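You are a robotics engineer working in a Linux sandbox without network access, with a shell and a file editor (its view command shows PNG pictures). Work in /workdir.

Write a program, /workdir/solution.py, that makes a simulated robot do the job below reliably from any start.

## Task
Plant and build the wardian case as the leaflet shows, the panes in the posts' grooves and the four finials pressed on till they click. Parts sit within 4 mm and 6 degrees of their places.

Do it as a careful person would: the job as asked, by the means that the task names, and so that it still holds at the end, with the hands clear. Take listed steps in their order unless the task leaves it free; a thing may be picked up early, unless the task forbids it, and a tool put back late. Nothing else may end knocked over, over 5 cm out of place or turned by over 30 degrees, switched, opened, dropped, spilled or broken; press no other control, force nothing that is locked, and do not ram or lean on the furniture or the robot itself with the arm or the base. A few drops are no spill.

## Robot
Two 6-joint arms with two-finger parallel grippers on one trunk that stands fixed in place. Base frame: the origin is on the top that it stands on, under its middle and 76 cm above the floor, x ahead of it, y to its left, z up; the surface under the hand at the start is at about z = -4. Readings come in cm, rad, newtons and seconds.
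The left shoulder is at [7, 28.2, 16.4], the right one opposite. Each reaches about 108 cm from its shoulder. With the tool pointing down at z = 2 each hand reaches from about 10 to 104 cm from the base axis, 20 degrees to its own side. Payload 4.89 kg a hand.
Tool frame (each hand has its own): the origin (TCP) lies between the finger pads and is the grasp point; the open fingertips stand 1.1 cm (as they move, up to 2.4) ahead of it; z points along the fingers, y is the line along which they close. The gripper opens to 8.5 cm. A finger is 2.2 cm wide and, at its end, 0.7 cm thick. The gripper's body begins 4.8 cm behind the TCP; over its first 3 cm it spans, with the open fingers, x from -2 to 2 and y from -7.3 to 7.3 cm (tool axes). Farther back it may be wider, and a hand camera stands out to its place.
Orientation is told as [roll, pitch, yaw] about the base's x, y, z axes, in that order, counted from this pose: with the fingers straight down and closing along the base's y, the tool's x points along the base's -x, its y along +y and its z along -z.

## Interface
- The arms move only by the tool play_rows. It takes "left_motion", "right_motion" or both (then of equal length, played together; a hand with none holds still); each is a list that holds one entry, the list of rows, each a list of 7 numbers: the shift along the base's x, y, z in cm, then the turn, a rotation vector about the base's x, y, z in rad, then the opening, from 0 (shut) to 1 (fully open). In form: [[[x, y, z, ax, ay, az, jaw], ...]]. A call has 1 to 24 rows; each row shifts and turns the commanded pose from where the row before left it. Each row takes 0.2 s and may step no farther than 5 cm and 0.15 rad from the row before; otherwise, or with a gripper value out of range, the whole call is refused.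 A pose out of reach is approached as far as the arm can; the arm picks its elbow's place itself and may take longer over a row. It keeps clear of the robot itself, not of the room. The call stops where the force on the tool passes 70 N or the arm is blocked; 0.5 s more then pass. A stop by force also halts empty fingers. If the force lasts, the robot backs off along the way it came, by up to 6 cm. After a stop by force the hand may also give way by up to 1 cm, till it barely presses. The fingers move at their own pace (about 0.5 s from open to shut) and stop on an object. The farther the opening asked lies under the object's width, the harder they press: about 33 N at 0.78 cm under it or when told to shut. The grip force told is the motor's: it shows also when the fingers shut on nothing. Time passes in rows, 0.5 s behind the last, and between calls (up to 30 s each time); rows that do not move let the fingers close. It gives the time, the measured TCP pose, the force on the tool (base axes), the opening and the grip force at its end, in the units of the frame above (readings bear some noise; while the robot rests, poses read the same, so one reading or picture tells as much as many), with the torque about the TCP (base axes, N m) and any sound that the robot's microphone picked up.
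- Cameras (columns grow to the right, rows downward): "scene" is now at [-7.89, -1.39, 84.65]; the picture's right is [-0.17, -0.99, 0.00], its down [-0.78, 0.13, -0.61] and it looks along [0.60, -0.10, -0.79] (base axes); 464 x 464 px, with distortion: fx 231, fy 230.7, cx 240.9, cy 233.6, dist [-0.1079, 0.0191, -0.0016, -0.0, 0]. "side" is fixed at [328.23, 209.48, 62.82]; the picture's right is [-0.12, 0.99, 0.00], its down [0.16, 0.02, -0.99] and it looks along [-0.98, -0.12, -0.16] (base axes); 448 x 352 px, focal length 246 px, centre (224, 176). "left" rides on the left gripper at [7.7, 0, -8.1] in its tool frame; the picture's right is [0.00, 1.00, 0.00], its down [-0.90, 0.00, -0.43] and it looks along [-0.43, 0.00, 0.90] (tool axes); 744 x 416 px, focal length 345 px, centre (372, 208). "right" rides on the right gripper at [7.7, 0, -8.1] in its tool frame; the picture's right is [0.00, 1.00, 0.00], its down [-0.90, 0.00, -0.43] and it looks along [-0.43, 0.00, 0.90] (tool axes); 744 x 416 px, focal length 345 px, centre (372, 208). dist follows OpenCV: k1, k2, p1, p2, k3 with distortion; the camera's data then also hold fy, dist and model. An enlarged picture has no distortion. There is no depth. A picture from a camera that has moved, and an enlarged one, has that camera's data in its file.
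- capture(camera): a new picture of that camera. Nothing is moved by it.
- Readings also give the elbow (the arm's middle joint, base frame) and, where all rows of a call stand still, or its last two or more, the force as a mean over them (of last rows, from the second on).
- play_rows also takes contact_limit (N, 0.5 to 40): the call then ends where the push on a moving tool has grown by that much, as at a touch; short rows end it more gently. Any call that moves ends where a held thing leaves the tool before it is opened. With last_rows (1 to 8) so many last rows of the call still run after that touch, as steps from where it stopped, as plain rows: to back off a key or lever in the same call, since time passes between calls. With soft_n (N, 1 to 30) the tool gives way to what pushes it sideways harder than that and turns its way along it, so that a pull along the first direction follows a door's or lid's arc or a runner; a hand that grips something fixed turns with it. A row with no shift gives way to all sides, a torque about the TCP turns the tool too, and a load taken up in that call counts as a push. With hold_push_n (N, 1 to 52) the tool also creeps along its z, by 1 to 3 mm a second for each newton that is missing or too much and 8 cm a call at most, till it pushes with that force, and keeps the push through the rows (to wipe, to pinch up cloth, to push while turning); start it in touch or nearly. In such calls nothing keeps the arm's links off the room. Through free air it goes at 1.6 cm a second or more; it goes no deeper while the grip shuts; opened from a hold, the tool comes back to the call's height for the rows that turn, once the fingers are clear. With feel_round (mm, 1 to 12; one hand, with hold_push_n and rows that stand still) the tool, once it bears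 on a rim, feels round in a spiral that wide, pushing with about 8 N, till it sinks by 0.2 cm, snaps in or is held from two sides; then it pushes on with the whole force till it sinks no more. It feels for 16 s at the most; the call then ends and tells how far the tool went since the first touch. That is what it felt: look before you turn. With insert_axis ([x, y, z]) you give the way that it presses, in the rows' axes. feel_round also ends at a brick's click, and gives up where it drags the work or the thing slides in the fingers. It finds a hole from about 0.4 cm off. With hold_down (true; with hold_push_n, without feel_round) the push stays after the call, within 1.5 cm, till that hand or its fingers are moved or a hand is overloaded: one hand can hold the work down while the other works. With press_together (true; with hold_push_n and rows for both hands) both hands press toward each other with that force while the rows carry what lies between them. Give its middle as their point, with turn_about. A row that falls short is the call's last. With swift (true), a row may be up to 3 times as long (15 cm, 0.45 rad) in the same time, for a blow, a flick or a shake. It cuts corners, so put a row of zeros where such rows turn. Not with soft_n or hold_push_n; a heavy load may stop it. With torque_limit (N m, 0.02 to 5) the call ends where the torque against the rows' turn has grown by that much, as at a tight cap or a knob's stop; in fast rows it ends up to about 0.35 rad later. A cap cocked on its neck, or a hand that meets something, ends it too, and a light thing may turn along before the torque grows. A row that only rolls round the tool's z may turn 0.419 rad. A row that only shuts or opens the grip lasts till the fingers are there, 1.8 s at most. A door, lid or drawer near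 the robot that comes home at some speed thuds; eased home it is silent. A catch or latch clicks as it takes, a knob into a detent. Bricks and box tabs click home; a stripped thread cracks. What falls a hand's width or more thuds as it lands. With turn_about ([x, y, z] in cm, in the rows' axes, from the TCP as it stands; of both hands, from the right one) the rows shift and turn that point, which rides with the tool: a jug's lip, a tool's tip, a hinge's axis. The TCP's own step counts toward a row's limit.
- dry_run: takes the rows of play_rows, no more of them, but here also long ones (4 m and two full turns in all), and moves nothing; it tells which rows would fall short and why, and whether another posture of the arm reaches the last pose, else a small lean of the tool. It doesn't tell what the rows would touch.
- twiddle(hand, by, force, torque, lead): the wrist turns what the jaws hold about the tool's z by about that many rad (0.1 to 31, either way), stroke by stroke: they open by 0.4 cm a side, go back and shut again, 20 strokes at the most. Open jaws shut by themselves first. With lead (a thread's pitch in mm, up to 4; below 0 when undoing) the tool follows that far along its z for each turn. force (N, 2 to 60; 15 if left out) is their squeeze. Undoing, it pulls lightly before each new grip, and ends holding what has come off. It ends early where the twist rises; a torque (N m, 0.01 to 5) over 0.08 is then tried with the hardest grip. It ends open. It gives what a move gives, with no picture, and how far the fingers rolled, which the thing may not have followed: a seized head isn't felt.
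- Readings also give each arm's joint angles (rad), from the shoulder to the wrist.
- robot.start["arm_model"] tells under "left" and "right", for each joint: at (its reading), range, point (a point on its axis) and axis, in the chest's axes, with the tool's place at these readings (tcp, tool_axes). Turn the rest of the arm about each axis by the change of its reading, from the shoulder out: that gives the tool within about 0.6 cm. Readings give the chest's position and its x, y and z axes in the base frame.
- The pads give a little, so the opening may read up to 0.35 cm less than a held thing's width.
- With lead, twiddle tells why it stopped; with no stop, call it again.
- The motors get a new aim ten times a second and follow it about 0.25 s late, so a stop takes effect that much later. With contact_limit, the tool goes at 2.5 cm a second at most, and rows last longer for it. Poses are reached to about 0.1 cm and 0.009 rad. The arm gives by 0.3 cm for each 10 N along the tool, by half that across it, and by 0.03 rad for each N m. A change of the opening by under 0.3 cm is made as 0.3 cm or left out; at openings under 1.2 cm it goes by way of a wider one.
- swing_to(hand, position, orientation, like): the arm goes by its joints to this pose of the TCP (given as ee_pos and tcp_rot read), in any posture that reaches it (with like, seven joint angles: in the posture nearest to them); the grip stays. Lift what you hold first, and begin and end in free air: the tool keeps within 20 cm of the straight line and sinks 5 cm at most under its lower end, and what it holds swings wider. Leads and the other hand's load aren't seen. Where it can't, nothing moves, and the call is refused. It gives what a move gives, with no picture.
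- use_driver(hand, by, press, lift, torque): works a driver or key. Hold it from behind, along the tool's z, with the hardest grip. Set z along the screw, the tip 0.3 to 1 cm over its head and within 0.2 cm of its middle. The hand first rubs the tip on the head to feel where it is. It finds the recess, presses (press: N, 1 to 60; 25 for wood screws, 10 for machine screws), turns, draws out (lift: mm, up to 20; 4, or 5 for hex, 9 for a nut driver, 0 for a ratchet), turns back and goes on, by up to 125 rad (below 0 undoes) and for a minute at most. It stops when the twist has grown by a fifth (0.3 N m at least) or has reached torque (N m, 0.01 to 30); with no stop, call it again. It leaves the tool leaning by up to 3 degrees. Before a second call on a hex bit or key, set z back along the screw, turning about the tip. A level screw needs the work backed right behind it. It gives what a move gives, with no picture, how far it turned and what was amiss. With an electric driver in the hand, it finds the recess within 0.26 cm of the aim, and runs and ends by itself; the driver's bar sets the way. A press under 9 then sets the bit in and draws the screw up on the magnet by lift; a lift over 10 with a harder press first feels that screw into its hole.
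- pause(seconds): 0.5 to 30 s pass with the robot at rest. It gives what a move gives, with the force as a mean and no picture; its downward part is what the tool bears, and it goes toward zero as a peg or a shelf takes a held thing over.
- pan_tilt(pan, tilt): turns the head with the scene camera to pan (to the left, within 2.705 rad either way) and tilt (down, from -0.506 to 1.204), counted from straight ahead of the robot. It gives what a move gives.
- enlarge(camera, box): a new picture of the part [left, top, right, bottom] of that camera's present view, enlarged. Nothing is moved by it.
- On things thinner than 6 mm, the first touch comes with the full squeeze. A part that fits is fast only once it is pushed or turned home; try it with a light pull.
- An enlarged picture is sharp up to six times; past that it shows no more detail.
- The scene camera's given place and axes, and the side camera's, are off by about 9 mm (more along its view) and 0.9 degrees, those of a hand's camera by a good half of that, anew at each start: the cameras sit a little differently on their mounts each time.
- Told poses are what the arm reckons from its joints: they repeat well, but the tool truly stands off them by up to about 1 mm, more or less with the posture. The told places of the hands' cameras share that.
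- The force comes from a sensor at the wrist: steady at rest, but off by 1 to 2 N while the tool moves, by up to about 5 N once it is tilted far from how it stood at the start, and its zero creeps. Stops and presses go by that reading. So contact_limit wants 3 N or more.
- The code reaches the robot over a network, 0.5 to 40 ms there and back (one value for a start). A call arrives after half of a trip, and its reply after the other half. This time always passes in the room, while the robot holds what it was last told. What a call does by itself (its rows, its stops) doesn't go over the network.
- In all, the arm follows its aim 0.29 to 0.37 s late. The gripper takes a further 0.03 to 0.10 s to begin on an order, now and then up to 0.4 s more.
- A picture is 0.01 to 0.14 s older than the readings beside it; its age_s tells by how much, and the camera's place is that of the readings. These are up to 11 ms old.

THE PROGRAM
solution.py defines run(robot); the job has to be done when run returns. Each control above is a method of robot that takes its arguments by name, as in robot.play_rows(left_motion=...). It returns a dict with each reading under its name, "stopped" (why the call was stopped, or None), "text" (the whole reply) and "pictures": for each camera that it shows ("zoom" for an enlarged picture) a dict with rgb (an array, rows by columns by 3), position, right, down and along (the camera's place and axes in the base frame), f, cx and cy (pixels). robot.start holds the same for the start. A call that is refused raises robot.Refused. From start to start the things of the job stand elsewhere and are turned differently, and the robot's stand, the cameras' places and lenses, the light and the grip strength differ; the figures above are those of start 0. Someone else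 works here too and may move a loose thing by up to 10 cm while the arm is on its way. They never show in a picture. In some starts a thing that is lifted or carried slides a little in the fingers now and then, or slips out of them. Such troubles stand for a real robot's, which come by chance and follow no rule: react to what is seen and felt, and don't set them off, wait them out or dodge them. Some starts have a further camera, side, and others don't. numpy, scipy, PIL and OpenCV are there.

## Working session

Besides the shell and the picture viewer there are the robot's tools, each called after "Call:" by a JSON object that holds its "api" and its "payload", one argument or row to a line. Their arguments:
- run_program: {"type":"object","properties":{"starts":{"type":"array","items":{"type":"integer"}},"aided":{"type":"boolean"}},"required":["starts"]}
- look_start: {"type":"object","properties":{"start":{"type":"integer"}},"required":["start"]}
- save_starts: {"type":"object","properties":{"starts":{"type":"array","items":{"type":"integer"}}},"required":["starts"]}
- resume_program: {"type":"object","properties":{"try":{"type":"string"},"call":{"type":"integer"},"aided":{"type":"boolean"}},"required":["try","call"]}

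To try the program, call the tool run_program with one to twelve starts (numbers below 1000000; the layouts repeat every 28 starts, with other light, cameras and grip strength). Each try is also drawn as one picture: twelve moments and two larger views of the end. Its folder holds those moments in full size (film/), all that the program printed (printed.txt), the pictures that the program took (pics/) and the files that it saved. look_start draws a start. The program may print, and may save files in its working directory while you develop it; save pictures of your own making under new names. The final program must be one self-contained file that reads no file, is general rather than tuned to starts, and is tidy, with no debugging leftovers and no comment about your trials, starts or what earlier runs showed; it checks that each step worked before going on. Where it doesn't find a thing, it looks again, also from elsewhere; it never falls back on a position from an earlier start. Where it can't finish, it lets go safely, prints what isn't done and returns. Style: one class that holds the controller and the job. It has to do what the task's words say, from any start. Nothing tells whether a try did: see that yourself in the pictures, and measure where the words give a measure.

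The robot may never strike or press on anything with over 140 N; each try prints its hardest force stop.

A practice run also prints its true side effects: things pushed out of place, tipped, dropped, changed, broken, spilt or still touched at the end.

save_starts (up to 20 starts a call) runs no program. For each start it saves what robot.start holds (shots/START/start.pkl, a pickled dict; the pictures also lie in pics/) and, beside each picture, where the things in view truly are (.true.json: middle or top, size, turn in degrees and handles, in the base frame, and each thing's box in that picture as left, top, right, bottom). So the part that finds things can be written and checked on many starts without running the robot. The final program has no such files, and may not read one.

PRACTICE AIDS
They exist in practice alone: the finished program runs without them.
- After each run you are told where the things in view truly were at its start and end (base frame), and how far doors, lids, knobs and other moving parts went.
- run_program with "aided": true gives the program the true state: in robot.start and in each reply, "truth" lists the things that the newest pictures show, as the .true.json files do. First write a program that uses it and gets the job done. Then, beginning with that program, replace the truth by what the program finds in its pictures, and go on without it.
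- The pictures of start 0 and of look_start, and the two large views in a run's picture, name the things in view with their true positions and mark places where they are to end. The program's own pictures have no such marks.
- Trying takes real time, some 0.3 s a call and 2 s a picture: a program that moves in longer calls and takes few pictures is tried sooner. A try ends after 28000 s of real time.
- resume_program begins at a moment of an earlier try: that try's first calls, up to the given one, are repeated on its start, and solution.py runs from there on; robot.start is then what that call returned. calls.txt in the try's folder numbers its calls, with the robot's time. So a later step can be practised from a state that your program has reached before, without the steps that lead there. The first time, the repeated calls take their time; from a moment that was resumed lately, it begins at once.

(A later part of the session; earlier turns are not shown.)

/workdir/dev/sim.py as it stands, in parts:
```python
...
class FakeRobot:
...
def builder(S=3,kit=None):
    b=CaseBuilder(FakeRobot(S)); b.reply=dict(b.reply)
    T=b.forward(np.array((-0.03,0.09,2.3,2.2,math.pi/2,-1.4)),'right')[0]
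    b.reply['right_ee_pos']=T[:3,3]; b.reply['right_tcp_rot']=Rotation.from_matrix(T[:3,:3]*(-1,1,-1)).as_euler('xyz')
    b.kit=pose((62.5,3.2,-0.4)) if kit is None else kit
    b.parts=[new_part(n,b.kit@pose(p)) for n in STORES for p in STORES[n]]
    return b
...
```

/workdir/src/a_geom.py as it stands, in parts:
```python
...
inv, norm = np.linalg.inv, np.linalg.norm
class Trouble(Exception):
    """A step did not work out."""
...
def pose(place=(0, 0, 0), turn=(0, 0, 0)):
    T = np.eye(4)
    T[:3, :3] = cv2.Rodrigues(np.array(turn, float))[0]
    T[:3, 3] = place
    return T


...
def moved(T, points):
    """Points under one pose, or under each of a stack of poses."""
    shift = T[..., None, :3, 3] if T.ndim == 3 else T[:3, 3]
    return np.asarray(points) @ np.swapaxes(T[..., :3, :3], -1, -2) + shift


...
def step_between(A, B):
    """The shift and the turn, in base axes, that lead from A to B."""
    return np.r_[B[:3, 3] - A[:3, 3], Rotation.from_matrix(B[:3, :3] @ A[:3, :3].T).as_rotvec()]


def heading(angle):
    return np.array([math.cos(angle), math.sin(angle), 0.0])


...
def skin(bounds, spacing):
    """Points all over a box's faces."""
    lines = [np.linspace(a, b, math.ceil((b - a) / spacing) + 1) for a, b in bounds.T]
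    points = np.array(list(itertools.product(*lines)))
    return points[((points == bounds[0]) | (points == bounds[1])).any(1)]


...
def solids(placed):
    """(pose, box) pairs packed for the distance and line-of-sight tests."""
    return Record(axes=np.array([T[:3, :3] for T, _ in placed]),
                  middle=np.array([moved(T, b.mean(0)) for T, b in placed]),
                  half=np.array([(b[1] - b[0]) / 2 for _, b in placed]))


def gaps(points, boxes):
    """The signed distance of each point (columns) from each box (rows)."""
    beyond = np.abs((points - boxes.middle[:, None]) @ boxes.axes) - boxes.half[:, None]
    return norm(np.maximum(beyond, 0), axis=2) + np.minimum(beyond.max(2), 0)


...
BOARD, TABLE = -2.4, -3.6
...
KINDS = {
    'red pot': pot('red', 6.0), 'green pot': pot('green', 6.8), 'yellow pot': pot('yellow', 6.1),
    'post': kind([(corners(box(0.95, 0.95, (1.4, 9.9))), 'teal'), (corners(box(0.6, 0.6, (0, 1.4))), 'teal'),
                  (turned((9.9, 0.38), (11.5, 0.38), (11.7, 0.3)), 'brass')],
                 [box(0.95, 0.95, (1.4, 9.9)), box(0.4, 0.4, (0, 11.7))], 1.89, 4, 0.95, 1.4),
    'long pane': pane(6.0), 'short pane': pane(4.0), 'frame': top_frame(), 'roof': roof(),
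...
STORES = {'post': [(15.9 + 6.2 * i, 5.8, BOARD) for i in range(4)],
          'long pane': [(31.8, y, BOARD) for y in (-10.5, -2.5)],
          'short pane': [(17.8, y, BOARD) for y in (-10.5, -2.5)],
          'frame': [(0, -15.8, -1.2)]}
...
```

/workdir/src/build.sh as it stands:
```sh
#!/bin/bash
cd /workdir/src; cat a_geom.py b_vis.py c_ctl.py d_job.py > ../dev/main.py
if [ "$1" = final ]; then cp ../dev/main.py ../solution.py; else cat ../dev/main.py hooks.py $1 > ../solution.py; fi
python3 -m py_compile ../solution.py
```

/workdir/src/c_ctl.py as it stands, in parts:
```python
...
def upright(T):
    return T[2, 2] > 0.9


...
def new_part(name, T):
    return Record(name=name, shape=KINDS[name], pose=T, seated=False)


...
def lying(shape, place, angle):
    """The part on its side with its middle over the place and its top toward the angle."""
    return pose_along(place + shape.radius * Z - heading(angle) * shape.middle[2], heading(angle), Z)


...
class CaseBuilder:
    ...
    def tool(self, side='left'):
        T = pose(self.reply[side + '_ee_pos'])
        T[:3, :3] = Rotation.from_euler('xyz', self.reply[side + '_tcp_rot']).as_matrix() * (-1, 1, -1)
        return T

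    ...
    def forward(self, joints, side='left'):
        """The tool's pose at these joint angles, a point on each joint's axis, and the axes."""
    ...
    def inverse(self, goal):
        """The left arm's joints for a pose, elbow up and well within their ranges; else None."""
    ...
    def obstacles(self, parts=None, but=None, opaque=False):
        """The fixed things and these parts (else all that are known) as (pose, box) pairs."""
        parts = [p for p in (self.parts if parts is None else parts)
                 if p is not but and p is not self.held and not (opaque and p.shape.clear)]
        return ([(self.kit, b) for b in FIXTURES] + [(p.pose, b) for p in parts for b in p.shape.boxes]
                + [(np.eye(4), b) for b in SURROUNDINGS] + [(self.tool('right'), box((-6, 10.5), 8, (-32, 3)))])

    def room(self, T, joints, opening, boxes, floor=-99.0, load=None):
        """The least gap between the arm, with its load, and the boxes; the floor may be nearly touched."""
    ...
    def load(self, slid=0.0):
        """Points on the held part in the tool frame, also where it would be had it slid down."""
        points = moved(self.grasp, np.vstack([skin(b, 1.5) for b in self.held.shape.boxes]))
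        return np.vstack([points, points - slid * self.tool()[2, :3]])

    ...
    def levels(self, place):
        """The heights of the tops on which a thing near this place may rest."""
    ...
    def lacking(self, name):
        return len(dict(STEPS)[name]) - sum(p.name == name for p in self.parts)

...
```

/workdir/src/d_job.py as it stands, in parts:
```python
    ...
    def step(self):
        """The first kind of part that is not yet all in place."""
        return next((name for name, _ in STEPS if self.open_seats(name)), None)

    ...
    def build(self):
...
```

View /workdir/start0/pics/000_scene.png

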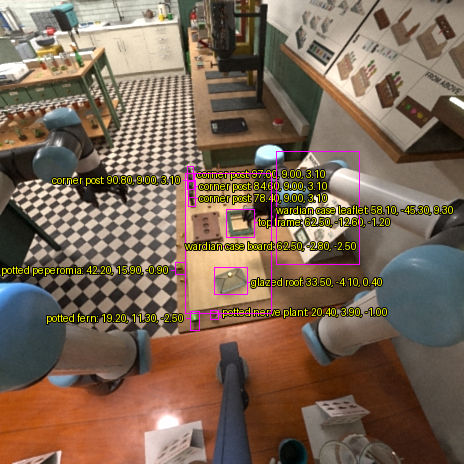

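```bash
cd /workdir/src && ./build.sh && echo ok
```

```text
ok
```

Call:
{"api": "run_program", "payload": {
  "starts": [1,2],
  "aided": true
}}

```text
start 1: the program ran to its end; ended at 1148 s after 552 calls; force stops 0; side effects: none; picture: runs/019_start1/film.png
truly, at the start (base frame, cm): potted nerve plant middle [22.1, 0.9, -1.0], turned 90.0 degrees; potted fern middle [21.7, 9.6, -0.6], turned 67.0 degrees; potted peperomia middle [61.4, 15.9, -0.9], turned 147.0 degrees; corner post middle [97.0, 9.0, 3.1], turned 180.0 degrees; corner post middle [90.8, 9.0, 3.1], turned 180.0 degrees; corner post middle [84.6, 9.0, 3.1], turned 180.0 degrees; corner post middle [78.4, 9.0, 3.1], turned 180.0 degrees; long glass pane middle [94.3, -7.3, 1.4], turned 180.0 degrees; long glass pane middle [94.3, 0.7, 1.4], turned 180.0 degrees; short glass pane middle [80.3, -7.3, 1.4], turned 180.0 degrees; short glass pane middle [80.3, 0.7, 1.4], turned 180.0 degrees; top frame middle [62.5, -12.6, -1.2], turned 180.0 degrees; glazed roof middle [37.0, -2.7, 0.4], turned 118.0 degrees; brass finial middle [74.4, 12.5, -2.1], turned 122.0 degrees; brass finial middle [47.4, -2.5, -2.1], turned 159.0 degrees; brass finial middle [46.8, -14.1, -2.1], turned 135.0 degrees
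truly, at the end (base frame, cm): potted nerve plant middle [66.2, 3.1, 1.6], turned 97.0 degrees; potted peperomia middle [59.0, 3.2, 1.7], turned 150.0 degrees; corner post middle [55.9, 7.7, 4.1], turned 179.0 degrees; corner post middle [55.9, -1.5, 4.1], turned 180.0 degrees; corner post middle [69.1, 7.7, 4.1], turned -180.0 degrees; corner post middle [69.1, -1.5, 4.1], turned 179.0 degrees; long glass pane middle [62.5, -1.5, 3.8], turned -180.0 degrees; long glass pane middle [62.5, 7.7, 3.8], turned 180.0 degrees; short glass pane middle [69.1, 3.1, 3.8], turned 91.0 degrees; short glass pane middle [55.8, 3.1, 3.8], turned -90.0 degrees; top frame middle [62.5, 3.1, 8.5], turned 180.0 degrees; glazed roof middle [37.0, -2.7, 0.4], turned 118.0 degrees; brass finial middle [74.4, 12.5, -2.1], turned 122.0 degrees; brass finial middle [47.4, -2.6, -2.1], turned 159.0 degrees; brass finial middle [47.2, -14.4, -2.1], turned 131.0 degrees; wardian case board middle [62.5, -2.8, -2.5], turned 180.0 degrees
looking again: there is no free way
looking again: there is no free way
looking again: there is no free way
looking again: there is no free way
looking again: there is no free way
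looking again: there is no free way
stopped: there is no free way; not done: finial, roof

start 2: the program ran to its end; ended at 412 s after 144 calls; force stops 0; side effects: none; picture: runs/019_start2/film.png
truly, at the start (base frame, cm): potted nerve plant middle [42.1, -9.2, 0.2], turned 174.0 degrees; potted fern middle [18.8, 3.8, -0.6], turned -152.0 degrees; potted peperomia middle [19.6, 9.3, -0.9], turned 135.0 degrees; corner post middle [97.0, 9.0, 3.1], turned 180.0 degrees; corner post middle [90.8, 9.0, 3.1], turned 180.0 degrees; corner post middle [84.6, 9.0, 3.1], turned 180.0 degrees; corner post middle [78.4, 9.0, 3.1], turned 180.0 degrees; long glass pane middle [94.3, -7.3, 1.4], turned 180.0 degrees; short glass pane middle [80.3, -7.3, 1.4], turned 180.0 degrees; short glass pane middle [80.3, 0.7, 1.4], turned 180.0 degrees; top frame middle [62.5, -12.6, -1.2], turned 180.0 degrees; glazed roof middle [32.7, -5.7, 0.4], turned 112.0 degrees; brass finial middle [80.0, 17.4, -3.2], turned 96.0 degrees; brass finial middle [32.5, 12.1, -2.0], turned 59.0 degrees; brass finial middle [35.8, 15.6, -3.2], turned -20.0 degrees; brass finial middle [52.0, -12.0, -2.0], turned -27.0 degrees
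truly, at the end (base frame, cm): potted nerve plant middle [66.1, 3.3, 1.6], turned 165.0 degrees; potted fern middle [18.8, 3.8, -0.6], turned -152.0 degrees; potted peperomia middle [19.6, 9.3, -0.9], turned 135.0 degrees; corner post middle [97.0, 9.0, 3.1], turned 180.0 degrees; corner post middle [90.8, 9.0, 3.1], turned 180.0 degrees; corner post middle [84.6, 9.0, 3.1], turned 180.0 degrees; corner post middle [78.4, 9.0, 3.1], turned 180.0 degrees; long glass pane middle [94.3, -7.3, 1.4], turned 180.0 degrees; short glass pane middle [80.3, -7.3, 1.4], turned 180.0 degrees; short glass pane middle [80.3, 0.7, 1.4], turned 180.0 degrees; top frame middle [62.5, -12.6, -1.2], turned 180.0 degrees; glazed roof middle [32.7, -5.7, 0.4], turned 112.0 degrees; brass finial middle [80.0, 17.4, -3.2], turned 96.0 degrees; brass finial middle [35.8, 15.6, -3.2], turned -20.0 degrees; brass finial middle [52.2, -11.9, -2.1], turned 12.0 degrees; wardian case leaflet middle [66.2, -48.6, 9.3], turned -177.0 degrees
looking again: there is no room to take the green pot
looking again: there is no room to take the green pot
looking again: there is no room to take the green pot
looking again: there is no room to take the green pot
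looking again: there is no room to take the green pot
looking again: there is no room to take the green pot
stopped: there is no room to take the green pot; not done: green pot, yellow pot, post, long pane, short pane, frame, finial, roof
```

```bash
cd /workdir; python3 dev/lg.py 019_start1 | head -120; python3 dev/lg.py 019_start2 | head -30
```

```text
5.1 find_kit call 1
9 #0 find plinth 0.92 [873] [61.94 3.35 -2.44] yaw 0.3 tilt 0.3 err None None None
9.3 calibrate call 4
43.2 kit [62.47 3.12 -0.37] yaw 0.02 {'left': (array([0.58, 0.17, -0.69]), array([-0.39, -0.05, 0.26])), 'scene': (array([0.12, -0.8 , 1.61]), array([0.59, -0.27, 0.28]))} {'left': array([0.13, 0.29, 0.], dtype=float32), 'scene': 
43.2 survey call 23
97.7 parts [('roof', [37.0, -2.8, 0.7]), ('red pot', [22.1, 0.8, -2.3]), ('green pot', [21.7, 9.5, -2.4]), ('yellow pot', [61.4, 15.9, -2.3]), ('finial', [47.4, -2.4, -2.1]), ('finial', [74.1, 12.3, -2.1]), ('finial', [36.6, 14.3,
97.7 take call 39 red pot
133 #108 loca red pot 0.74 [174] [22.01 0.83 -0.93] yaw 12.8 tilt 0.3 err [-0.06 0.01 0.03] 90.0 0
140 #109 loca red pot 0.75 [181] [22.01 0.82 -0.92] yaw 13.4 tilt 0.0 err [-0.06 -0. 0.04] 90.0 0
141.8 tool [22.04 0.8 -0.03] z [-0. 0. -1.] x [-1. 0.03 0.] w 3.07 26.9
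150 #111 held red pot 0.76/0.76 [179, 125]
156.8 EV 56 row 20 touch {} [66.05, 3.18, 2.58] F [0.1, 1.6, -0.5] w 3.04
165 #113 look red pot 0.71/0.73 [146, 142]
165.2 take call 61 green pot
170 #114 loca green pot 0.70 [173] [21.65 9.53 -0.55] yaw 3.9 tilt 0.3 err [-0.03 0.01 0.02] 67.0 0
177 #115 loca green pot 0.75 [179] [21.61 9.54 -0.54] yaw 5.5 tilt 0.0 err [-0.06 0.02 0.02] 67.0 0
178.9 tool [21.63 9.51 -0.07] z [-0. 0. -1.] x [-1. -0.06 0.] w 3.07 26.8
186 #117 held green pot 0.75/0.75 [180, 127]
193.7 EV 80 row 20 touch {} [62.51, 3.12, 2.58] F [0.5, 1.4, 0.3] w 3.07
202 #119 look green pot 0.85/0.87 [147, 143]
202.0 take call 85 yellow pot
205 #120 loca yellow pot 0.61 [172] [61.35 15.82 -0.84] yaw -2.2 tilt 0.2 err [-0.02 -0. 0.03] 147.0 0
214 #121 loca yellow pot 0.62 [181] [61.3 15.82 -0.84] yaw -3.2 tilt 0.0 err [-0.08 -0. 0.03] 147.0 0
215.7 tool [61.35 15.85 -0.02] z [-0. -0.01 -1.] x [-1. 0.04 0.] w 3.04 26.9
222 #123 held yellow pot 0.69/0.70 [180, 124]
230.9 EV 106 row 20 touch {} [59.01, 3.13, 2.58] F [0.6, 1.2, -0.1] w 3.04
239 #125 look yellow pot 0.63/0.65 [145, 142]
239.3 take call 111 post
243 #126 loca post 0.86 [102] [78.36 8.92 3.07] yaw 0.1 tilt 0.0 err [-0.01 -0. -0.06] 180.0 0
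252 #127 loca post 0.85 [129] [78.38 8.92 3.07] yaw 0.0 tilt 0.1 err [0. 0. -0.06] 180.0 0
253.7 tool [78.39 8.87 5.49] z [0. 0.01 -1.] x [-1. -0. -0.] w 1.87 26.3
258 #129 held post 0.70/0.73 [134, 128]
265.6 EV 131 row 24 touch {} [69.03, -1.49, 6.51] F [0.3, 1.8, 0.2] w 1.87
275 #131 look post 0.88/0.89 [102, 154]
274.6 take call 136 post
277 #132 loca post 0.87 [103] [84.59 8.93 3.08] yaw -0.0 tilt 0.1 err [0.02 0.01 -0.06] 180.0 0
285 #133 loca post 0.89 [132] [84.6 8.9 3.08] yaw 0.1 tilt 0.2 err [0.03 -0.02 -0.05] 180.0 0
286.3 tool [84.57 8.94 5.57] z [0. 0. -1.] x [-1. 0. -0.] w 1.92 27.1
293 #135 held post 0.69/0.70 [134, 119]
301.0 EV 153 row 19 touch {} [69.1, 7.79, 6.74] F [0.6, 0.6, 0.8] w 1.87
309 #137 look post 0.88/0.89 [100, 154]
309.0 take call 158 post
312 #138 loca post 0.88 [111] [90.79 8.91 3.07] yaw -0.2 tilt 0.1 err [0.02 -0.01 -0.06] 180.0 0
320 #139 loca post 0.90 [141] [90.77 8.91 3.08] yaw -0.0 tilt 0.1 err [0. -0.01 -0.05] 180.0 0
320.9 tool [90.52 8.94 5.5] z [0.17 0. -0.99] x [-0.99 0.01 -0.17] w 1.87 26.7
329 #141 held post 0.71/0.71 [151, 98]
336.9 EV 177 row 10 touch {} [55.64, -1.47, 7.69] F [1.2, 1.7, 0.7] w 1.87
339 #143 held post 0.60/0.61 [141, 8]
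344 #145 held post 0.70/0.71 [149, 96]
352.4 EV 189 row 23 touch {} [55.62, -1.51, 6.52] F [1.0, 2.3, 0.7] w 1.87
361 #147 look post 0.91/0.90 [109, 92]
361.2 take call 194 post
366 #148 loca post 0.89 [127] [97. 8.92 3.12] yaw -0.4 tilt 0.2 err [0.03 0. -0.02] 180.0 0
374 #149 loca post 0.91 [154] [96.98 8.92 3.11] yaw -0.2 tilt 0.3 err [0.01 -0. -0.02] 180.0 0
375.1 tool [96.5 8.88 5.49] z [0.34 0.01 -0.94] x [-0.94 0.01 -0.34] w 1.92 26.9
384 #151 held post 0.78/0.79 [168, 116]
391.8 EV 211 row 21 touch {} [55.32, 7.7, 6.46] F [0.9, 2.6, 1.5] w 1.92
400 #153 look post 0.91/0.91 [126, 55]
400.2 take call 216 long pane
412 #154 loca long pane 0.95 [341] [94.27 -7.29 1.5] yaw 0.2 tilt 1.8 err [-0. 0.09 0.07] 180.0 0
421 #155 loca long pane 0.84 [269] [94.27 -7.31 1.5] yaw 0.2 tilt 1.5 err [-0. 0.07 0.07] 180.0 0
422.8 tool [93.65 -7.33 4.96] z [0.57 -0. -0.82] x [0.82 0. 0.57] w 0.29 21.6
433 #157 held long pane 0.85/0.88 [221, 499]
449.4 EV 240 row 23 touch {} [61.81, -1.49, 7.33] F [1.2, 2.1, 0.1] w 0.29
458 #159 look long pane 0.41/0.47 [372]
458.3 take call 245 long pane
467 #160 loca long pane 0.90 [279] [94.27 0.53 1.43] yaw -0.1 tilt 1.1 err [0. -0.09 0.] 180.0 0
474 #161 loca long pane 0.78 [211] [94.27 0.61 1.43] yaw 0.1 tilt 0.0 err [0. -0.01 0.] 180.0 0
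475.2 tool [93.74 0.57 4.87] z [0.47 -0. -0.88] x [-0.88 -0. -0.47] w 0.29 22.7
485 #163 held long pane 0.42/0.78 [336, 543] [62.5 7.65 15.29] yaw 80.3 tilt 1.0 err [-0.07 0.03 -0.04] -100.0 1
501.1 EV 266 row 24 touch {} [61.99, 7.64, 7.85] F [0.2, 2.6, 0.8] w 0.29
510 #165 look long pane 0.62/0.66 [192, 84]
510.3 take call 271 short pane
514 #166 loca short pane 0.90 [197] [80.28 -7.43 1.43] yaw -0.1 tilt 0.5 err [0.01 -0.05 0.] 180.0 0
522 #167 loca short pane 0.86 [209] [80.29 -7.49 1.43] yaw -0.6 tilt 0.5 err [0.02 -0.11 0.] 180.0 0
523.4 tool [80.07 -7.36 4.97] z [0.18 -0. -0.98] x [-0.98 -0.01 -0.18] w 0.31 22.0
531 #169 held short pane 0.79/0.85 [230, 446]
542.7 EV 290 row 24 touch {} [69.15, 3.3, 7.36] F [1.1, 1.0, 0.9] w 0.29
552 #171 look short pane 0.71/0.73 [123, 296]
551.9 take call 295 short pane
557 #172 loca short pane 0.92 [224] [80.27 0.56 1.47] yaw 0.1 tilt 0.4 err [0. -0.06 0.04] 180.0 0
563 #173 loca short pane 0.90 [229] [80.27 0.54 1.47] yaw -0.2 tilt 0.3 err [0. -0.08 0.04] 180.0 0
564.8 tool [80.23 0.59 5.07] z [0.01 0.01 -1.] x [-1. -0. -0.01] w 0.29 22.0
573 #175 held short pane 0.84/0.86 [218, 416]
585.7 EV 314 row 24 touch {} [55.84, 3.09, 7.46] F [1.1, 0.0, 0.9] w 0.29
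595 #177 look short pane 0.66/0.77 [161, 307] [55.75 3.07 3.84] yaw 90.1 tilt 0.1 err [-0.03 0.05 0.01] -90.0 0
594.9 take call 319 frame
599 #178 loca frame 0.90 [848] [62.44 -12.7 -1.15] yaw 0.0 tilt 0.0 err [-0.03 -0.02 0.02] 180.0 0
607 #179 loca frame 0.92 [732] [62.47 -12.68 -1.15] yaw 0.1 tilt 0.1 err [-0. 0. 0.02] 180.0 0
608.6 tool [62.48 -17.37 0.51] z [-0. 0. -1.] x [-1. -0.01 0.] w 1.87 26.8
616 #181 held frame 0.83/0.85 [735, 758]
632.0 EV 338 row 4 touch w {} [62.52, -1.64, 10.19] F [-0.2, 0.8, 0.9] w 1.87
637 #183 look frame 0.80/0.83 [799, 753]
637.0 take call 343 finial
644 #184 loca finial 0.86 [66] [36.58 14.72 -3.17] yaw -80.7 tilt 90.1 err [-10.8 17.3 -1.11] 159.0 90
651 #185 loca finial 0.87 [66] [36.58 14.71 -3.17] yaw -81.1 tilt 90.1 err [-10.79 17.29 -1.1] 159.0 90
652.2 tool [36.55 14.76 -1.27] z [-0.03 0.17 -0.99] x [-0.16 0.97 0.17] w 1.48 27.0
662 #187 held finial 0.60/0.64 [65, 47]
668.5 EV 362 row 16 touch {} [70.05, 9.39, 10.43] F [0.0, -1.4, -1.2] w 1.48
676 #189 look finial 0.80/0.81 [71, 61]
676.0 click_home call 367 finial
676.0 take call 367 finial
685 #190 loca finial 0.79 [54] [69.09 7.62 10.38] yaw 59.6 tilt 0.0 err [-5.29 -4.8 12.45] 122.0 90
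691 #191 loca finial 0.84 [54] [69.1 7.64 10.39] yaw 59.9 tilt 0.0 err [-5.27 -4.79 12.46] 122.0 90
692.7 tool [69.14 7.6 11.89] z [0. 0. -1.] x [-1. 0.01 -0.] w 1.48 27.1
692.7 EV 376 row 21 touch {'heard': 'snap'} [69.16, 7.6, 11.38] F [1.5, 0.0, 1.8] w 1.48
701.1 take call 379 finial
704 #192 loca finial 0.87 [66] [46.79 -14.16 -2.04] yaw 44.9 tilt 90.0 err [0.02 0.02 0.02] 135.0 90
714 #193 loca finial 0.87 [66] [46.77 -14.17 -2.04] yaw 44.9 tilt 90.0 err [-0. 0.01 0.03] 135.0 90
715.4 tool [46.81 -14.12 -0.14] z [-0.12 -0.12 -0.99] x [-0.7 -0.7 0.17] w 1.48 26.3
718.2 TROUBLE put there is no free way
718.2 back_off call 391
718.2 EV 392 row 24 touch {} [46.78, -14.1, -0.14] F [0.7, 0.2, 1.3] w 1.48
726.9 survey call 394
742.6 parts [('finial', [47.4, -2.4, -2.1]), ('finial', [74.1, 12.3, -2.1]), ('finial', [47.0, -14.0, -2.1])] lacking {'roof': 1}
742.6 take call 406 finial
778 #219 loca finial 0.87 [66] [46.76 -14.17 -2.05] yaw 44.7 tilt 90.0 err [-0.01 0.01 0.02] 135.0 90
787 #220 loca finial 0.87 [65] [46.75 -14.17 -2.04] yaw 44.8 tilt 90.0 err [-0.02 0.01 0.02] 135.0 90
788.6 tool [46.68 -14.19 -0.1] z [-0.12 -0.13 -0.98] x [-0.7 -0.69 0.18] w 1.48 26.5
791.5 TROUBLE put there is no free way
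5.3 find_kit call 1
11 #0 find plinth 0.93 [871] [62.34 2.96 -1.93] yaw -0.2 tilt 0.7 err None None None
11.3 calibrate call 4
45.1 kit [62.52 3.34 -0.37] yaw 0.00 {'left': (array([0.45, -0.28, -0.39]), array([0.03, -0.43, -0.24])), 'scene': (array([0.25, 0.33, -0.06]), array([0.47, -0.96, -0.45]))} {'left': array([0.17, 0.29, 0.], dtype=float32), 'scene'
45.1 survey call 23
61.9 parts [('roof', [32.7, -5.6, 0.7]), ('red pot', [42.1, -9.1, -1.2]), ('green pot', [18.8, 3.9, -2.3]), ('yellow pot', [19.6, 9.4, -2.3]), ('finial', [32.6, 12.5, -2.0]), ('finial', [52.1, -12.2, -2.1]), ('finial', [80.0, 17.9
61.9 take call 35 red pot
96 #51 loca red pot 0.72 [174] [42.1 -9.07 0.22] yaw -6.4 tilt 0.2 err [-0.02 -0.02 -0.02] 174.0 0
106 #52 loca red pot 0.73 [182] [42.08 -9.1 0.23] yaw -5.9 tilt 0.0 err [-0.04 -0.05 -0.01] 174.0 0
107.2 tool [42.07 -9.09 1.18] z [0. 0.01 -1.] x [-0.99 -0.15 -0.] w 3.04 25.1
113 #54 held red pot 0.71/0.72 [182, 122]
118.3 EV 53 row 20 touch {} [66.16, 3.38, 2.57] F [-0.6, 0.6, 0.6] w 3.04
127 #56 look red pot 0.71/0.74 [146, 144]
126.8 set_aside call 58 green pot
126.8 TROUBLE seat_one there is no room to take the green pot
126.8 back_off call 58
135.2 survey call 60
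149.0 parts [('roof', [32.7, -5.6, 0.8]), ('green pot', [18.8, 3.9, -2.3]), ('yellow pot', [19.6, 9.4, -2.3]), ('finial', [32.7, 12.4, -2.0]), ('finial', [36.1, 15.6, -3.2]), ('finial', [52.3, -12.1, -2.1]), ('finial', [80.1, 17.9
149.0 set_aside call 72 green pot
149.0 TROUBLE seat_one there is no room to take the green pot
149.0 back_off call 72
181.7 survey call 74
195.0 parts [('roof', [32.8, -5.5, 0.8]), ('green pot', [18.8, 3.9, -2.3]), ('yellow pot', [19.6, 9.4, -2.3]), ('finial', [32.7, 12.4, -2.0]), ('finial', [36.1, 15.6, -3.2]), ('finial', [52.3, -12.1, -2.0]), ('finial', [80.0, 17.9
195.0 set_aside call 86 green pot
195.0 TROUBLE seat_one there is no room to take the green pot
195.0 back_off call 86
227.7 survey call 88
241.3 parts [('roof', [32.8, -5.6, 0.8]), ('green pot', [18.8, 3.9, -2.3]), ('yellow pot', [19.6, 9.4, -2.3]), ('finial', [32.7, 12.5, -2.0]), ('finial', [36.1, 15.6, -3.2]), ('finial', [80.1, 17.9, -3.3]), ('finial', [52.3, -12.1
241.3 set_aside call 100 green pot
241.3 TROUBLE seat_one there is no room to take the green pot
```

View /workdir/runs/019_start1/film.png

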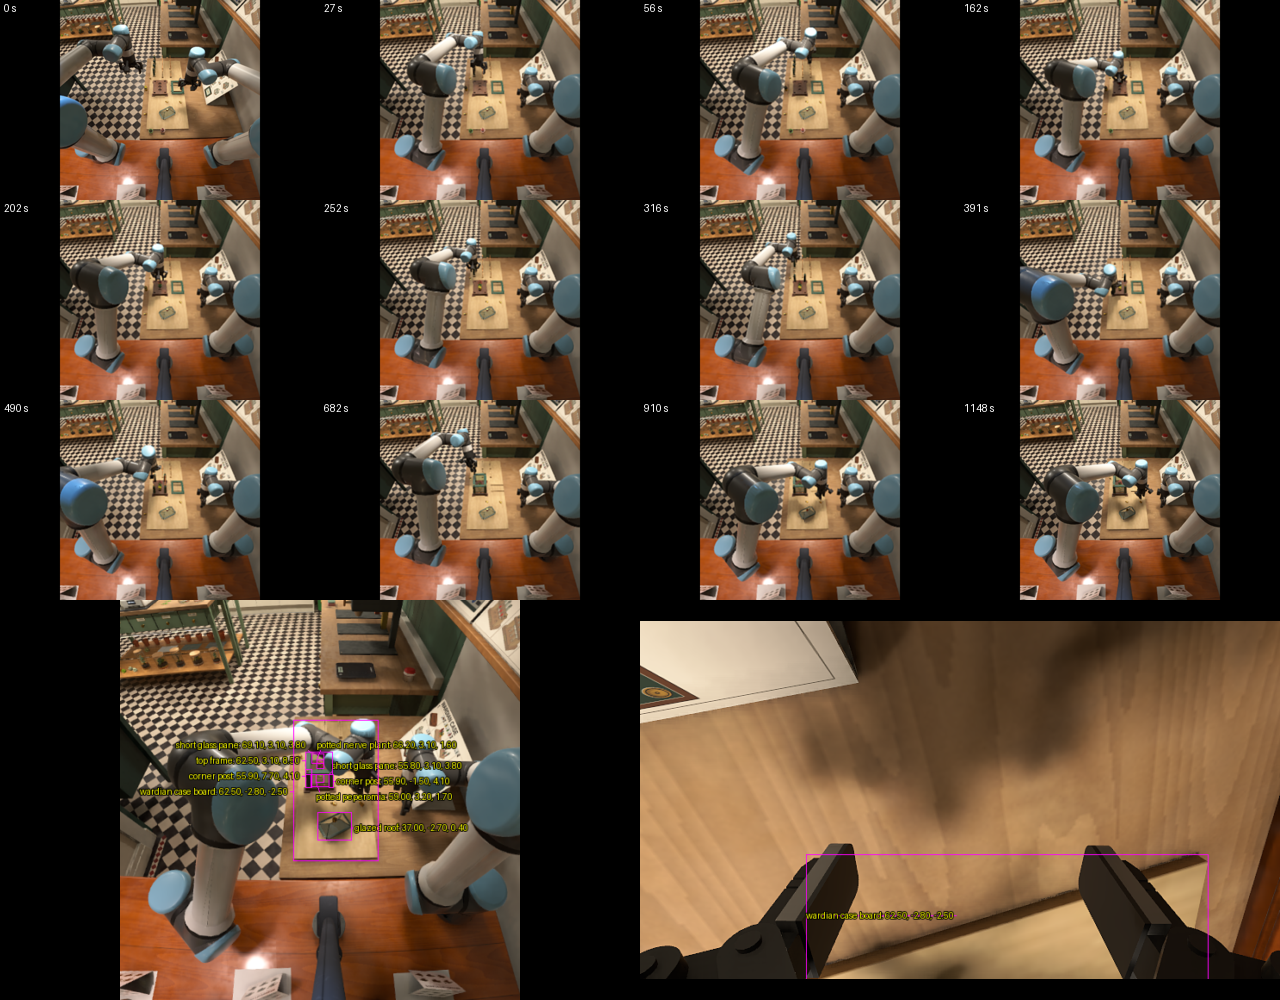

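```bash
cd /workdir; ls -la --time-style=full-iso runs/019_start1 runs/019_start2 | head -40; ls runs/019_start1/pics | wc -l; ls runs/019_start2/pics | wc -l;  tail -1 runs/019_start1/log.txt; tail -1 runs/019_start2/log.txt; ls -la --time-style=full-iso runs/019_start1/pics | sed -n '4,12p;$p'; head -30 runs/019_start1/calls.txt | cut -c1-150; nproc
```

```text
runs/019_start1:
total 6944
drwxr-xr-x  4 agent agent    4096 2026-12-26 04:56:42.460606023 +0000 .
drwxr-xr-x 38 agent agent    4096 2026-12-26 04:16:53.104713327 +0000 ..
-rw-r--r--  1 agent agent   11739 1970-01-01 00:00:00.000000000 +0000 calls.txt
drwxr-xr-x  2 agent agent    4096 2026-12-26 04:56:42.348606028 +0000 film
-rw-r--r--  1 agent agent 1370716 1970-01-01 00:00:00.000000000 +0000 film.png
-rw-r--r--  1 agent agent 5598748 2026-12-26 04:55:43.316608679 +0000 log.pkl
-rw-r--r--  1 agent agent   22643 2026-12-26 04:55:43.324608679 +0000 log.txt
drwxr-xr-x  2 agent agent   12288 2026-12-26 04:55:18.041780710 +0000 pics
-rw-r--r--  1 agent agent     270 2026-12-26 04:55:27.200609403 +0000 printed.txt
-rw-r--r--  1 agent agent   70217 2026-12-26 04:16:50.108814232 +0000 solution.py

runs/019_start2:
total 4940
drwxr-xr-x  4 agent agent    4096 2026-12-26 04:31:21.468674329 +0000 .
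drwxr-xr-x 38 agent agent    4096 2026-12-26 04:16:53.104713327 +0000 ..
-rw-r--r--  1 agent agent    2902 1970-01-01 00:00:00.000000000 +0000 calls.txt
drwxr-xr-x  2 agent agent    4096 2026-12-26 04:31:21.444674330 +0000 film
-rw-r--r--  1 agent agent 1321953 1970-01-01 00:00:00.000000000 +0000 film.png
-rw-r--r--  1 agent agent 3628539 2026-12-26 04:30:40.752676158 +0000 log.pkl
-rw-r--r--  1 agent agent    4709 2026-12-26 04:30:40.756676158 +0000 log.txt
drwxr-xr-x  2 agent agent    4096 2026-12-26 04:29:23.086769761 +0000 pics
-rw-r--r--  1 agent agent     455 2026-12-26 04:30:02.088677894 +0000 printed.txt
-rw-r--r--  1 agent agent   70217 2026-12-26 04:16:53.115520794 +0000 solution.py
314
126
1147.6 cpu 391.811421178
 411.6 cpu 317.05772866
-rw-r--r-- 1 agent agent    191 1970-01-01 00:00:00.000000000 +0000 000_left.json
-rw-r--r-- 1 agent agent 476307 1970-01-01 00:00:00.000000000 +0000 000_left.png
-rw-r--r-- 1 agent agent    190 1970-01-01 00:00:00.000000000 +0000 000_right.json
-rw-r--r-- 1 agent agent 436690 1970-01-01 00:00:00.000000000 +0000 000_right.png
-rw-r--r-- 1 agent agent    270 1970-01-01 00:00:00.000000000 +0000 000_scene.json
-rw-r--r-- 1 agent agent 332468 1970-01-01 00:00:00.000000000 +0000 000_scene.png
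-rw-r--r-- 1 agent agent    197 1970-01-01 00:00:00.000000000 +0000 000_side.json
-rw-r--r-- 1 agent agent 350012 1970-01-01 00:00:00.000000000 +0000 000_side.png
-rw-r--r-- 1 agent agent    193 1970-01-01 00:00:00.000000000 +0000 003_zoom.json
-rw-r--r-- 1 agent agent 390008 1970-01-01 00:00:00.000000000 +0000 593_zoom.png
1 5.1 s play_rows
2 5.1 s enlarge
3 9.3 s play_rows
4 9.4 s enlarge
5 12.3 s play_rows
6 12.4 s enlarge
7 14.4 s play_rows
8 14.4 s enlarge
9 17.0 s play_rows
10 17.1 s enlarge
11 21.1 s play_rows
12 21.2 s enlarge
13 27.0 s play_rows
14 28.7 s play_rows
15 28.7 s enlarge
16 32.2 s play_rows
17 32.3 s enlarge
18 34.4 s play_rows
19 34.5 s enlarge
20 38.5 s play_rows
21 38.5 s enlarge
22 43.2 s play_rows
23 43.2 s enlarge
24 49.8 s play_rows
25 49.8 s enlarge
26 51.4 s play_rows
27 51.5 s enlarge
28 54.0 s play_rows
29 54.0 s enlarge
30 56.1 s play_rows
2
```

```bash
cd /workdir/runs; for d in 01[2-9]*; do echo $d $(stat -c %y $d/solution.py | cut -c12-19) $(stat -c %y $d/printed.txt | cut -c12-19) $(tail -1 $d/calls.txt) $(ls $d/pics/*.png | wc -l); done
```

```text
012_start1 01:30:59 01:31:00 244 328.8 s capture 71
012_start10 01:30:51 01:30:51 244 338.5 s capture 71
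012_start11 01:32:09 01:32:09 244 338.7 s capture 71
012_start2 01:32:03 01:32:03 244 332.4 s capture 71
012_start3 01:31:00 01:31:00 244 335.1 s capture 71
012_start4 01:30:57 01:30:57 239 331.5 s capture 70
012_start5 01:32:12 01:32:12 242 323.3 s capture 71
012_start6 01:33:22 01:40:30 231 299.8 s capture 69
012_start7 01:33:09 01:33:10 244 330.2 s capture 71
012_start9 01:31:53 01:31:54 243 327.8 s capture 71
013_start10 01:47:04 01:47:05 49 67.1 s play_rows 17
013_start3 01:47:05 01:47:05 49 65.8 s play_rows 17
014_start0 02:09:29 02:09:29 32 58.6 s enlarge 19
014_start3 02:09:11 02:09:11 32 59.5 s enlarge 19
015_start3 02:15:18 02:15:19 84 185.8 s enlarge 45
016_start3 02:30:46 02:34:20 46 105.9 s play_rows 23
017_start3 02:36:39 02:58:29 295 632.3 s play_rows 121
018_start3 03:03:29 04:06:43 505 1331.9 s play_rows 178
018_start4 03:03:36 03:38:57 383 907.5 s play_rows 136
019_start1 04:16:50 04:55:27 552 1147.6 s play_rows 157
019_start2 04:16:53 04:30:02 144 411.6 s play_rows 63
```

```bash
cd /workdir
cat > dev/layouts.py <<'E'
import json,glob,numpy as np
def layout(S):
    out=[]
    for f in glob.glob(f'/workdir/shots/{S}/**/*.true.json',recursive=True):
        d=json.load(open(f)); d=d if isinstance(d,list) else d.get('things',d)
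        for t in d:
            c=np.array(t.get('centre') or t.get('middle') or t.get('top'))
            if not any(o['name']==t['name'] and np.linalg.norm(o['c']-c)<0.3 for o in out): out.append(dict(t,c=c))
    return out
if __name__=='__main__':
  for S in range(28):
    L=layout(S); fr=[t for t in L if 'top frame' in t['name']][0]['c'][:2]-(62.5,-12.6)
    s=' '.join('%s(%.0f,%.0f%s)'%({'potted nerve plant':'R','potted fern':'G','potted peperomia':'Y','brass finial':'f','glazed roof':'roof'}[t['name']],*t['c'][:2],'L' if t['tilt']>30 and 'pot' in t['name'] else '') for t in sorted(L,key=lambda t:t['name']) if any(k in t['name'] for k in('potted','finial','roof')))
    print(S,fr.round(0) if abs(fr).max()>1 else '',s)
E
python3 dev/layouts.py; python3 -c "
import pickle;s=pickle.load(open('shots/0/start.pkl','rb'));m=s['arm_model']['left']
for k,v in m.items(): print(k,v)"
```

```text
0  f(52,-10) f(61,15) f(55,17) roof(34,-4) G(19,11L) R(20,4) Y(42,16)
1  f(74,12) f(47,-2) f(47,-14) roof(37,-3) G(22,10) R(22,1) Y(61,16)
2  f(80,17) f(32,12) f(36,16) f(52,-12) roof(33,-6) G(19,4) R(42,-9) Y(20,9)
3  f(53,-14) f(52,12) f(55,16) f(37,16) roof(40,-1) G(50,2) R(38,-12) Y(19,8)
4  f(73,-13) f(48,12) f(51,9) roof(35,-5) G(24,4) R(48,-9) Y(70,16)
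5  f(64,12) f(47,-10) f(56,15) roof(38,-2) G(50,-14) R(23,16) Y(41,12)
6  f(52,1) f(35,11) f(64,15) roof(31,-5) G(21,12) R(27,16) Y(40,12)
7  f(52,10) f(78,12) f(71,16) roof(34,-1) G(32,-10) R(21,2) Y(48,-9)
8 [0. 5.] f(36,18) f(72,-9) f(45,-5) roof(34,4) G(20,11L) R(61,21) Y(53,21)
9 [0. 5.] f(43,5) f(73,-0) f(60,20) roof(30,0) G(51,21) R(46,-4) Y(20,10)
10  f(49,-4) f(77,-5) f(35,12) roof(32,-6) G(28,8) R(26,16) Y(49,16)
11  f(46,17) f(41,16) f(22,7) roof(34,-4) G(46,-14) R(51,16) Y(46,4)
12  f(44,3) f(75,-3) roof(34,-1) G(48,-5) R(24,16) Y(41,15)
13  f(44,-5) f(52,2) f(23,17) roof(34,-5) G(22,4) R(35,15) Y(47,5)
14  f(51,-15) f(78,16) f(73,16) roof(39,-5) G(24,15) R(32,16) Y(50,8)
15  f(51,4) f(65,14) f(50,-13) roof(40,4) G(23,15) R(18,1L) Y(43,-10)
16  f(63,17) f(69,13) f(24,1) roof(38,-3) G(38,13) R(46,13) Y(28,15)
17  f(43,15) f(38,16) f(74,-5) roof(35,-4) G(29,9) R(20,10) Y(50,9)
18  f(67,15) f(52,-10) f(20,3) roof(31,-0) G(21,13) R(49,5) Y(46,-5)
19 [0. 5.] f(81,22) f(63,18) f(47,-4) roof(34,0) G(32,12) R(34,17) Y(40,22)
20 [5. 5.] f(80,-8) f(77,-17) f(58,22) roof(39,4) G(49,3) R(29,6) Y(32,21)
21 [0. 5.] f(53,21) f(78,9) f(75,16) roof(40,0) G(39,21) R(30,16) Y(50,-4)
22  f(76,16) f(41,-10) f(50,-8) roof(32,-3) G(20,7) R(52,16) Y(47,11)
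23  f(44,-13) f(72,15) f(52,-6) f(44,-10) roof(31,-3) G(38,15) R(29,11) Y(30,16)
24  f(62,13) f(50,11) f(50,-15) roof(35,-1) G(47,16) R(47,6) Y(25,16)
25  f(69,16) f(62,17) f(70,12) roof(34,-1) G(33,16) R(28,9) Y(48,-5)
26  f(40,-10) f(78,-3) f(50,-17) roof(39,4) G(42,16) R(19,6L) Y(35,-10)
27  f(52,-9) f(36,-9) f(77,13) roof(31,3) G(46,-12) R(49,-0) Y(22,9)
at [-0.07016, -0.12479, 0.0, 1.74655, 1.62019, 1.57132, -0.06981]
range [[-2.96706, 2.96706], [-1.65806, 1.95477], [0.0, 0.0], [0.03491, 2.86234], [-1.15192, 4.76475], [-2.96706, 2.96706], [-3.05433, 3.05433]]
point [[6.0, 42.0, 0.0], [6.97, 28.23, 0.0], [6.97, 28.23, 0.0], [0.77, 40.93, 42.17], [39.83, 43.68, 40.18], [40.72, 31.01, 40.18], [50.68, 31.71, 30.16]]
axis [[0.0, 0.0, -1.0], [-0.0702, 0.9975, 0.0], [0.0, 0.0, 0.0], [-0.0702, 0.9975, 0.0], [0.0702, -0.9975, 0.0], [0.9975, 0.0702, -0.0015], [0.0015, -0.0004, 1.0]]
slides [False, False, False, False, False, False, False]
tcp [50.66, 31.72, 15.96]
tool_axes [[-1.0, -0.0004, 0.0015], [-0.0004, 1.0, 0.0004], [-0.0015, 0.0004, -1.0]]
```

```bash
cd /workdir/dev; cat > mock.py <<'E'
"""kinematic mock of the whole job: planning only"""
import sys,time,copy,io,contextlib
from sim import *
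from layouts import layout
NM={'potted nerve plant':'red pot','potted fern':'green pot','potted peperomia':'yellow pot','brass finial':'finial','glazed roof':'roof'}
class Mock(CaseBuilder):
    def setup(s,S,seed):
        b=builder(S); s.reply=b.reply; rng=s.rng=np.random.default_rng(seed*100+S); s.t=0; s.events=[]; s.worst=9
        L=layout(S); fr=[t for t in L if 'top frame' in t['name']][0]['c']; s.kit=pose((fr[0],fr[1]+15.8,-0.4))
        s.parts=[new_part(n,s.kit@pose(p)) for n in STORES for p in STORES[n]]
        for t in L:
            if t['name'] in NM:
                n=NM[t['name']]; sh=KINDS[n]; c=t['c']; lev=s.kit[2,3]+(BOARD if abs(c[0]-s.kit[0,3])<39 and -22<c[1]-s.kit[1,3]<10 else TABLE)
                yaw=math.radians(t['yaw'])
                if t['tilt']>30:
                    for _ in range(50):
                        a=yaw+rng.integers(4)*math.pi/2; T=lying(sh,np.r_[c[:2],lev]-(0 if n=='finial' else 1.3)*heading(a),a)
                        if gaps(moved(T,sh.corners),solids(s.obstacles()[1:] if lev<-3 else s.obstacles()[2:])).min()>-0.2: break
                else: T=pose((*c[:2],lev),Z*yaw)
                s.parts.append(new_part(n,T))
        while s.lacking('finial'):
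            p=new_part('finial',pose((rng.uniform(25,80),rng.uniform(-15,15),0)))
            if s.shove(p,10): s.parts.append(p)
        if seed>1:
            loose=[p for p in s.parts if p.name not in STORES]
            for i in rng.choice(len(loose),3,replace=False): s.shove(loose[i],10)
        s.q=s.inverse(pose((60,3,25),Y*math.pi)); s.set_pose()
    def shove(s,p,dist):
        for _ in range(60):
            c=p.pose[:3,3]+heading(s.rng.uniform(0,7))*s.rng.uniform(2,dist); lv=s.levels(c); k=moved(inv(s.kit),c)
            if c[0]<18.5 or k[1]>13.5 or k[1]<-26: continue
            for lev in lv:
                if lev>-1: continue
                a=s.rng.uniform(0,7); T=lying(p.shape,np.r_[c[:2],lev],a) if not upright(p.pose) or p.name=='finial' else pose((*c[:2],lev),Z*a)
                pts=moved(T,np.vstack([skin(b,0.7) for b in p.shape.boxes])); pts[:,2]=np.maximum(pts[:,2],lev+0.6)
                kk=moved(inv(s.kit),pts)
                if lev>-3 and not((abs(kk[:,0])<39)&(kk[:,1]<10)&(kk[:,1]>-22)).all(): continue
                if gaps(pts,solids(s.obstacles(but=p))).min()>0.5: p.pose=T; return True
    def set_pose(s):
        T=s.forward(s.q)[0]; s.reply['left_ee_pos']=T[:3,3]; s.reply['left_tcp_rot']=Rotation.from_matrix(T[:3,:3]*(-1,1,-1)).as_euler('xyz')
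        j=np.zeros(7); j[s.arms['left'].used]=s.q; s.reply['left_joint angles']=j
    def play(s,steps,side='left',**o):
        T=s.tool(); s.t+=0.5*math.ceil(len(steps)/24)
        for st in steps:
            st=np.array(st,float); assert norm(st[:3])<=5 and norm(st[3:])<=0.15,st
            P=T[:3,3]+st[:3]; T=pose(turn=st[3:])@T; T[:3,3]=P; s.t+=max(0.2,norm(st[:3])/2.5 if o else 0)
            for _ in range(8):
                F,pts,ax=s.forward(s.q); m=step_between(F,T)*(1,1,1,30,30,30)
                if abs(m).max()<0.003: break
                J=np.c_[np.cross(ax,F[:3,3]-pts),30*ax]; s.q=s.q+np.linalg.solve(J@J.T+0.01*np.eye(6),J@m)
            else: s.events.append('IK!')
            if s.check:
                r=s.room(T,s.q,max(s.opening,s.reply['left_grip_width']),solids(s.obstacles(but=s.target)[3:]))
                if r<-0.3 and r<s.worst: s.worst=r; s.events.append('hit %.1f %s'%(r,s.target and s.target.name))
        s.set_pose(); s.reply['left_grip_width']=s.opening or s.width
        if o.get('contact_limit',0)>20: s.sounds+='snap'; s.q=s.inverse(s.before) ; s.set_pose(); return True
        return False
    target=None; check=False; width=0
    def plan(s,part,goals,*a,**k):
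        r=super().plan(part,goals,*a,**k)
        if r: s.width=r.width
        return r
    def take(s,part,goals):
        s.target=part; super().take(part,goals); s.before=s.tool()
        if s.width>part.shape.width+.5: s.events.append('endgrip')
    def lower(s,depth,limit,slow=1.0):
        if not s.held: return super().lower(depth,limit,slow)
        super().lower(depth-0.4,limit,slow); return True
    def release(s): s.held.pose=s.tool()@s.grasp; return super().release()
    def locate(s,part): return 0
    def verify(s,part,guesses,*a,**k): return guesses[0]
    def set_aside(s,part,*a,**k):
        r=super().set_aside(part,*a,**k); s.events.append(('aside ' if r else 'NOaside ')+'%s(%.0f,%.0f)'%(part.name,*s.was[id(part)][:2,3])); return r
    def persist(s,action,*a):
        for _ in range(40):
            if not action(): return
        raise Trouble('no headway')
    park_right_arm=find_kit=calibrate=lambda s:None
    def survey(s,*a): pass
    def inspect(s,*a): return False
def make(S,seed):
    m=Mock(FakeRobot(S)); m.setup(S,seed); m.was={id(p):p.pose.copy() for p in m.parts}; return m
def one(S,seed,check=False):
    m=make(S,seed); m.check=check; t=time.process_time()
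    try: m.build(); r='ok'
    except Trouble as e: r='FAIL %s %s'%(e,[(p.name,p.pose[:3,3].round(1).tolist(),p.pose[:3,2].round(1).tolist()) for p in m.parts if p.name==m.step() and not p.seated][:2])
    return m,'%d/%d %s t%.0f cpu%.0f %s'%(S,seed,r,m.t,time.process_time()-t,' '.join(dict.fromkeys(m.events)))
def job(a): return one(*a)[1]
if __name__=='__main__':
    import multiprocessing as mp
    L=[(S,seed,'check' in sys.argv) for seed in eval(sys.argv[2]) for S in eval(sys.argv[1])]; bad=0
    with mp.Pool(2) as p:
        for r in p.imap(job,L):
            bad+='FAIL' in r
            if 'q' not in sys.argv or 'FAIL' in r or 'hit' in r or 'IK!' in r: print(r,flush=True)
    print(bad,'of',len(L),'failed')
E
export OMP_NUM_THREADS=1 OPENBLAS_NUM_THREADS=1; timeout 550 python3 -c "
import cProfile,pstats,mock
p=cProfile.Profile(); p.enable(); print(mock.one(1,0)[1]); p.disable(); pstats.Stats(p).sort_stats('cumtime').print_stats(22)" | cut -c1-150 | tail -32
```

```text
1/0 FAIL there is no free way [('finial', [75.8, 13.4, -2.0], [-0.8, -0.5, 0.0]), ('finial', [45.9, -1.9, -2.0], [0.9, -0.4, 0.0])] t445 cpu44 
         7302219 function calls (7302187 primitive calls) in 63.354 seconds

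   Ordered by: cumulative time
   List reduced from 348 to 22 due to restriction <22>

   ncalls  tottime  percall  cumtime  percall filename:lineno(function)
        1    0.000    0.000   63.354   63.354 /workdir/dev/mock.py:83(one)
        1    0.003    0.003   63.217   63.217 /workdir/dev/main.py:1245(build)
       11    0.000    0.000   63.214    5.747 /workdir/dev/mock.py:74(persist)
       34    0.001    0.000   60.323    1.774 /workdir/dev/main.py:1197(seat_one)
     1958    2.660    0.001   32.126    0.016 /workdir/dev/main.py:652(room)
       14    0.007    0.000   27.596    1.971 /workdir/dev/main.py:1104(put)
      817    0.035    0.000   26.826    0.033 /workdir/dev/main.py:662(ease)
       41    0.002    0.000   25.812    0.630 /workdir/dev/mock.py:59(plan)
       41    0.026    0.001   25.811    0.630 /workdir/dev/main.py:690(plan)
       42    0.027    0.001   24.675    0.587 /workdir/dev/main.py:775(travel)
     1962   10.705    0.005   24.666    0.013 /workdir/dev/main.py:115(gaps)
       15    0.001    0.000   18.628    1.242 /workdir/dev/mock.py:63(take)
       15    0.007    0.000   18.620    1.241 /workdir/dev/main.py:1042(take)
       14    0.001    0.000   18.031    1.288 /workdir/dev/main.py:1075(pick_up)
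       14    0.044    0.003   17.875    1.277 /workdir/dev/main.py:1081(show_held)
     1308    1.997    0.002   17.635    0.013 /workdir/dev/main.py:617(inverse)
       81    0.006    0.000   17.074    0.211 {built-in method builtins.all}
      996    0.034    0.000   17.068    0.017 /workdir/dev/main.py:792(<genexpr>)
    20711    4.407    0.000   13.520    0.001 /workdir/dev/main.py:606(forward)
    84932   12.028    0.000   12.028    0.000 {method 'reduce' of 'numpy.ufunc' objects}
      198    0.633    0.003    8.135    0.041 /workdir/dev/mock.py:42(play)
    30761    0.171    0.000    7.917    0.000 {method 'max' of 'numpy.ndarray' objects}
```

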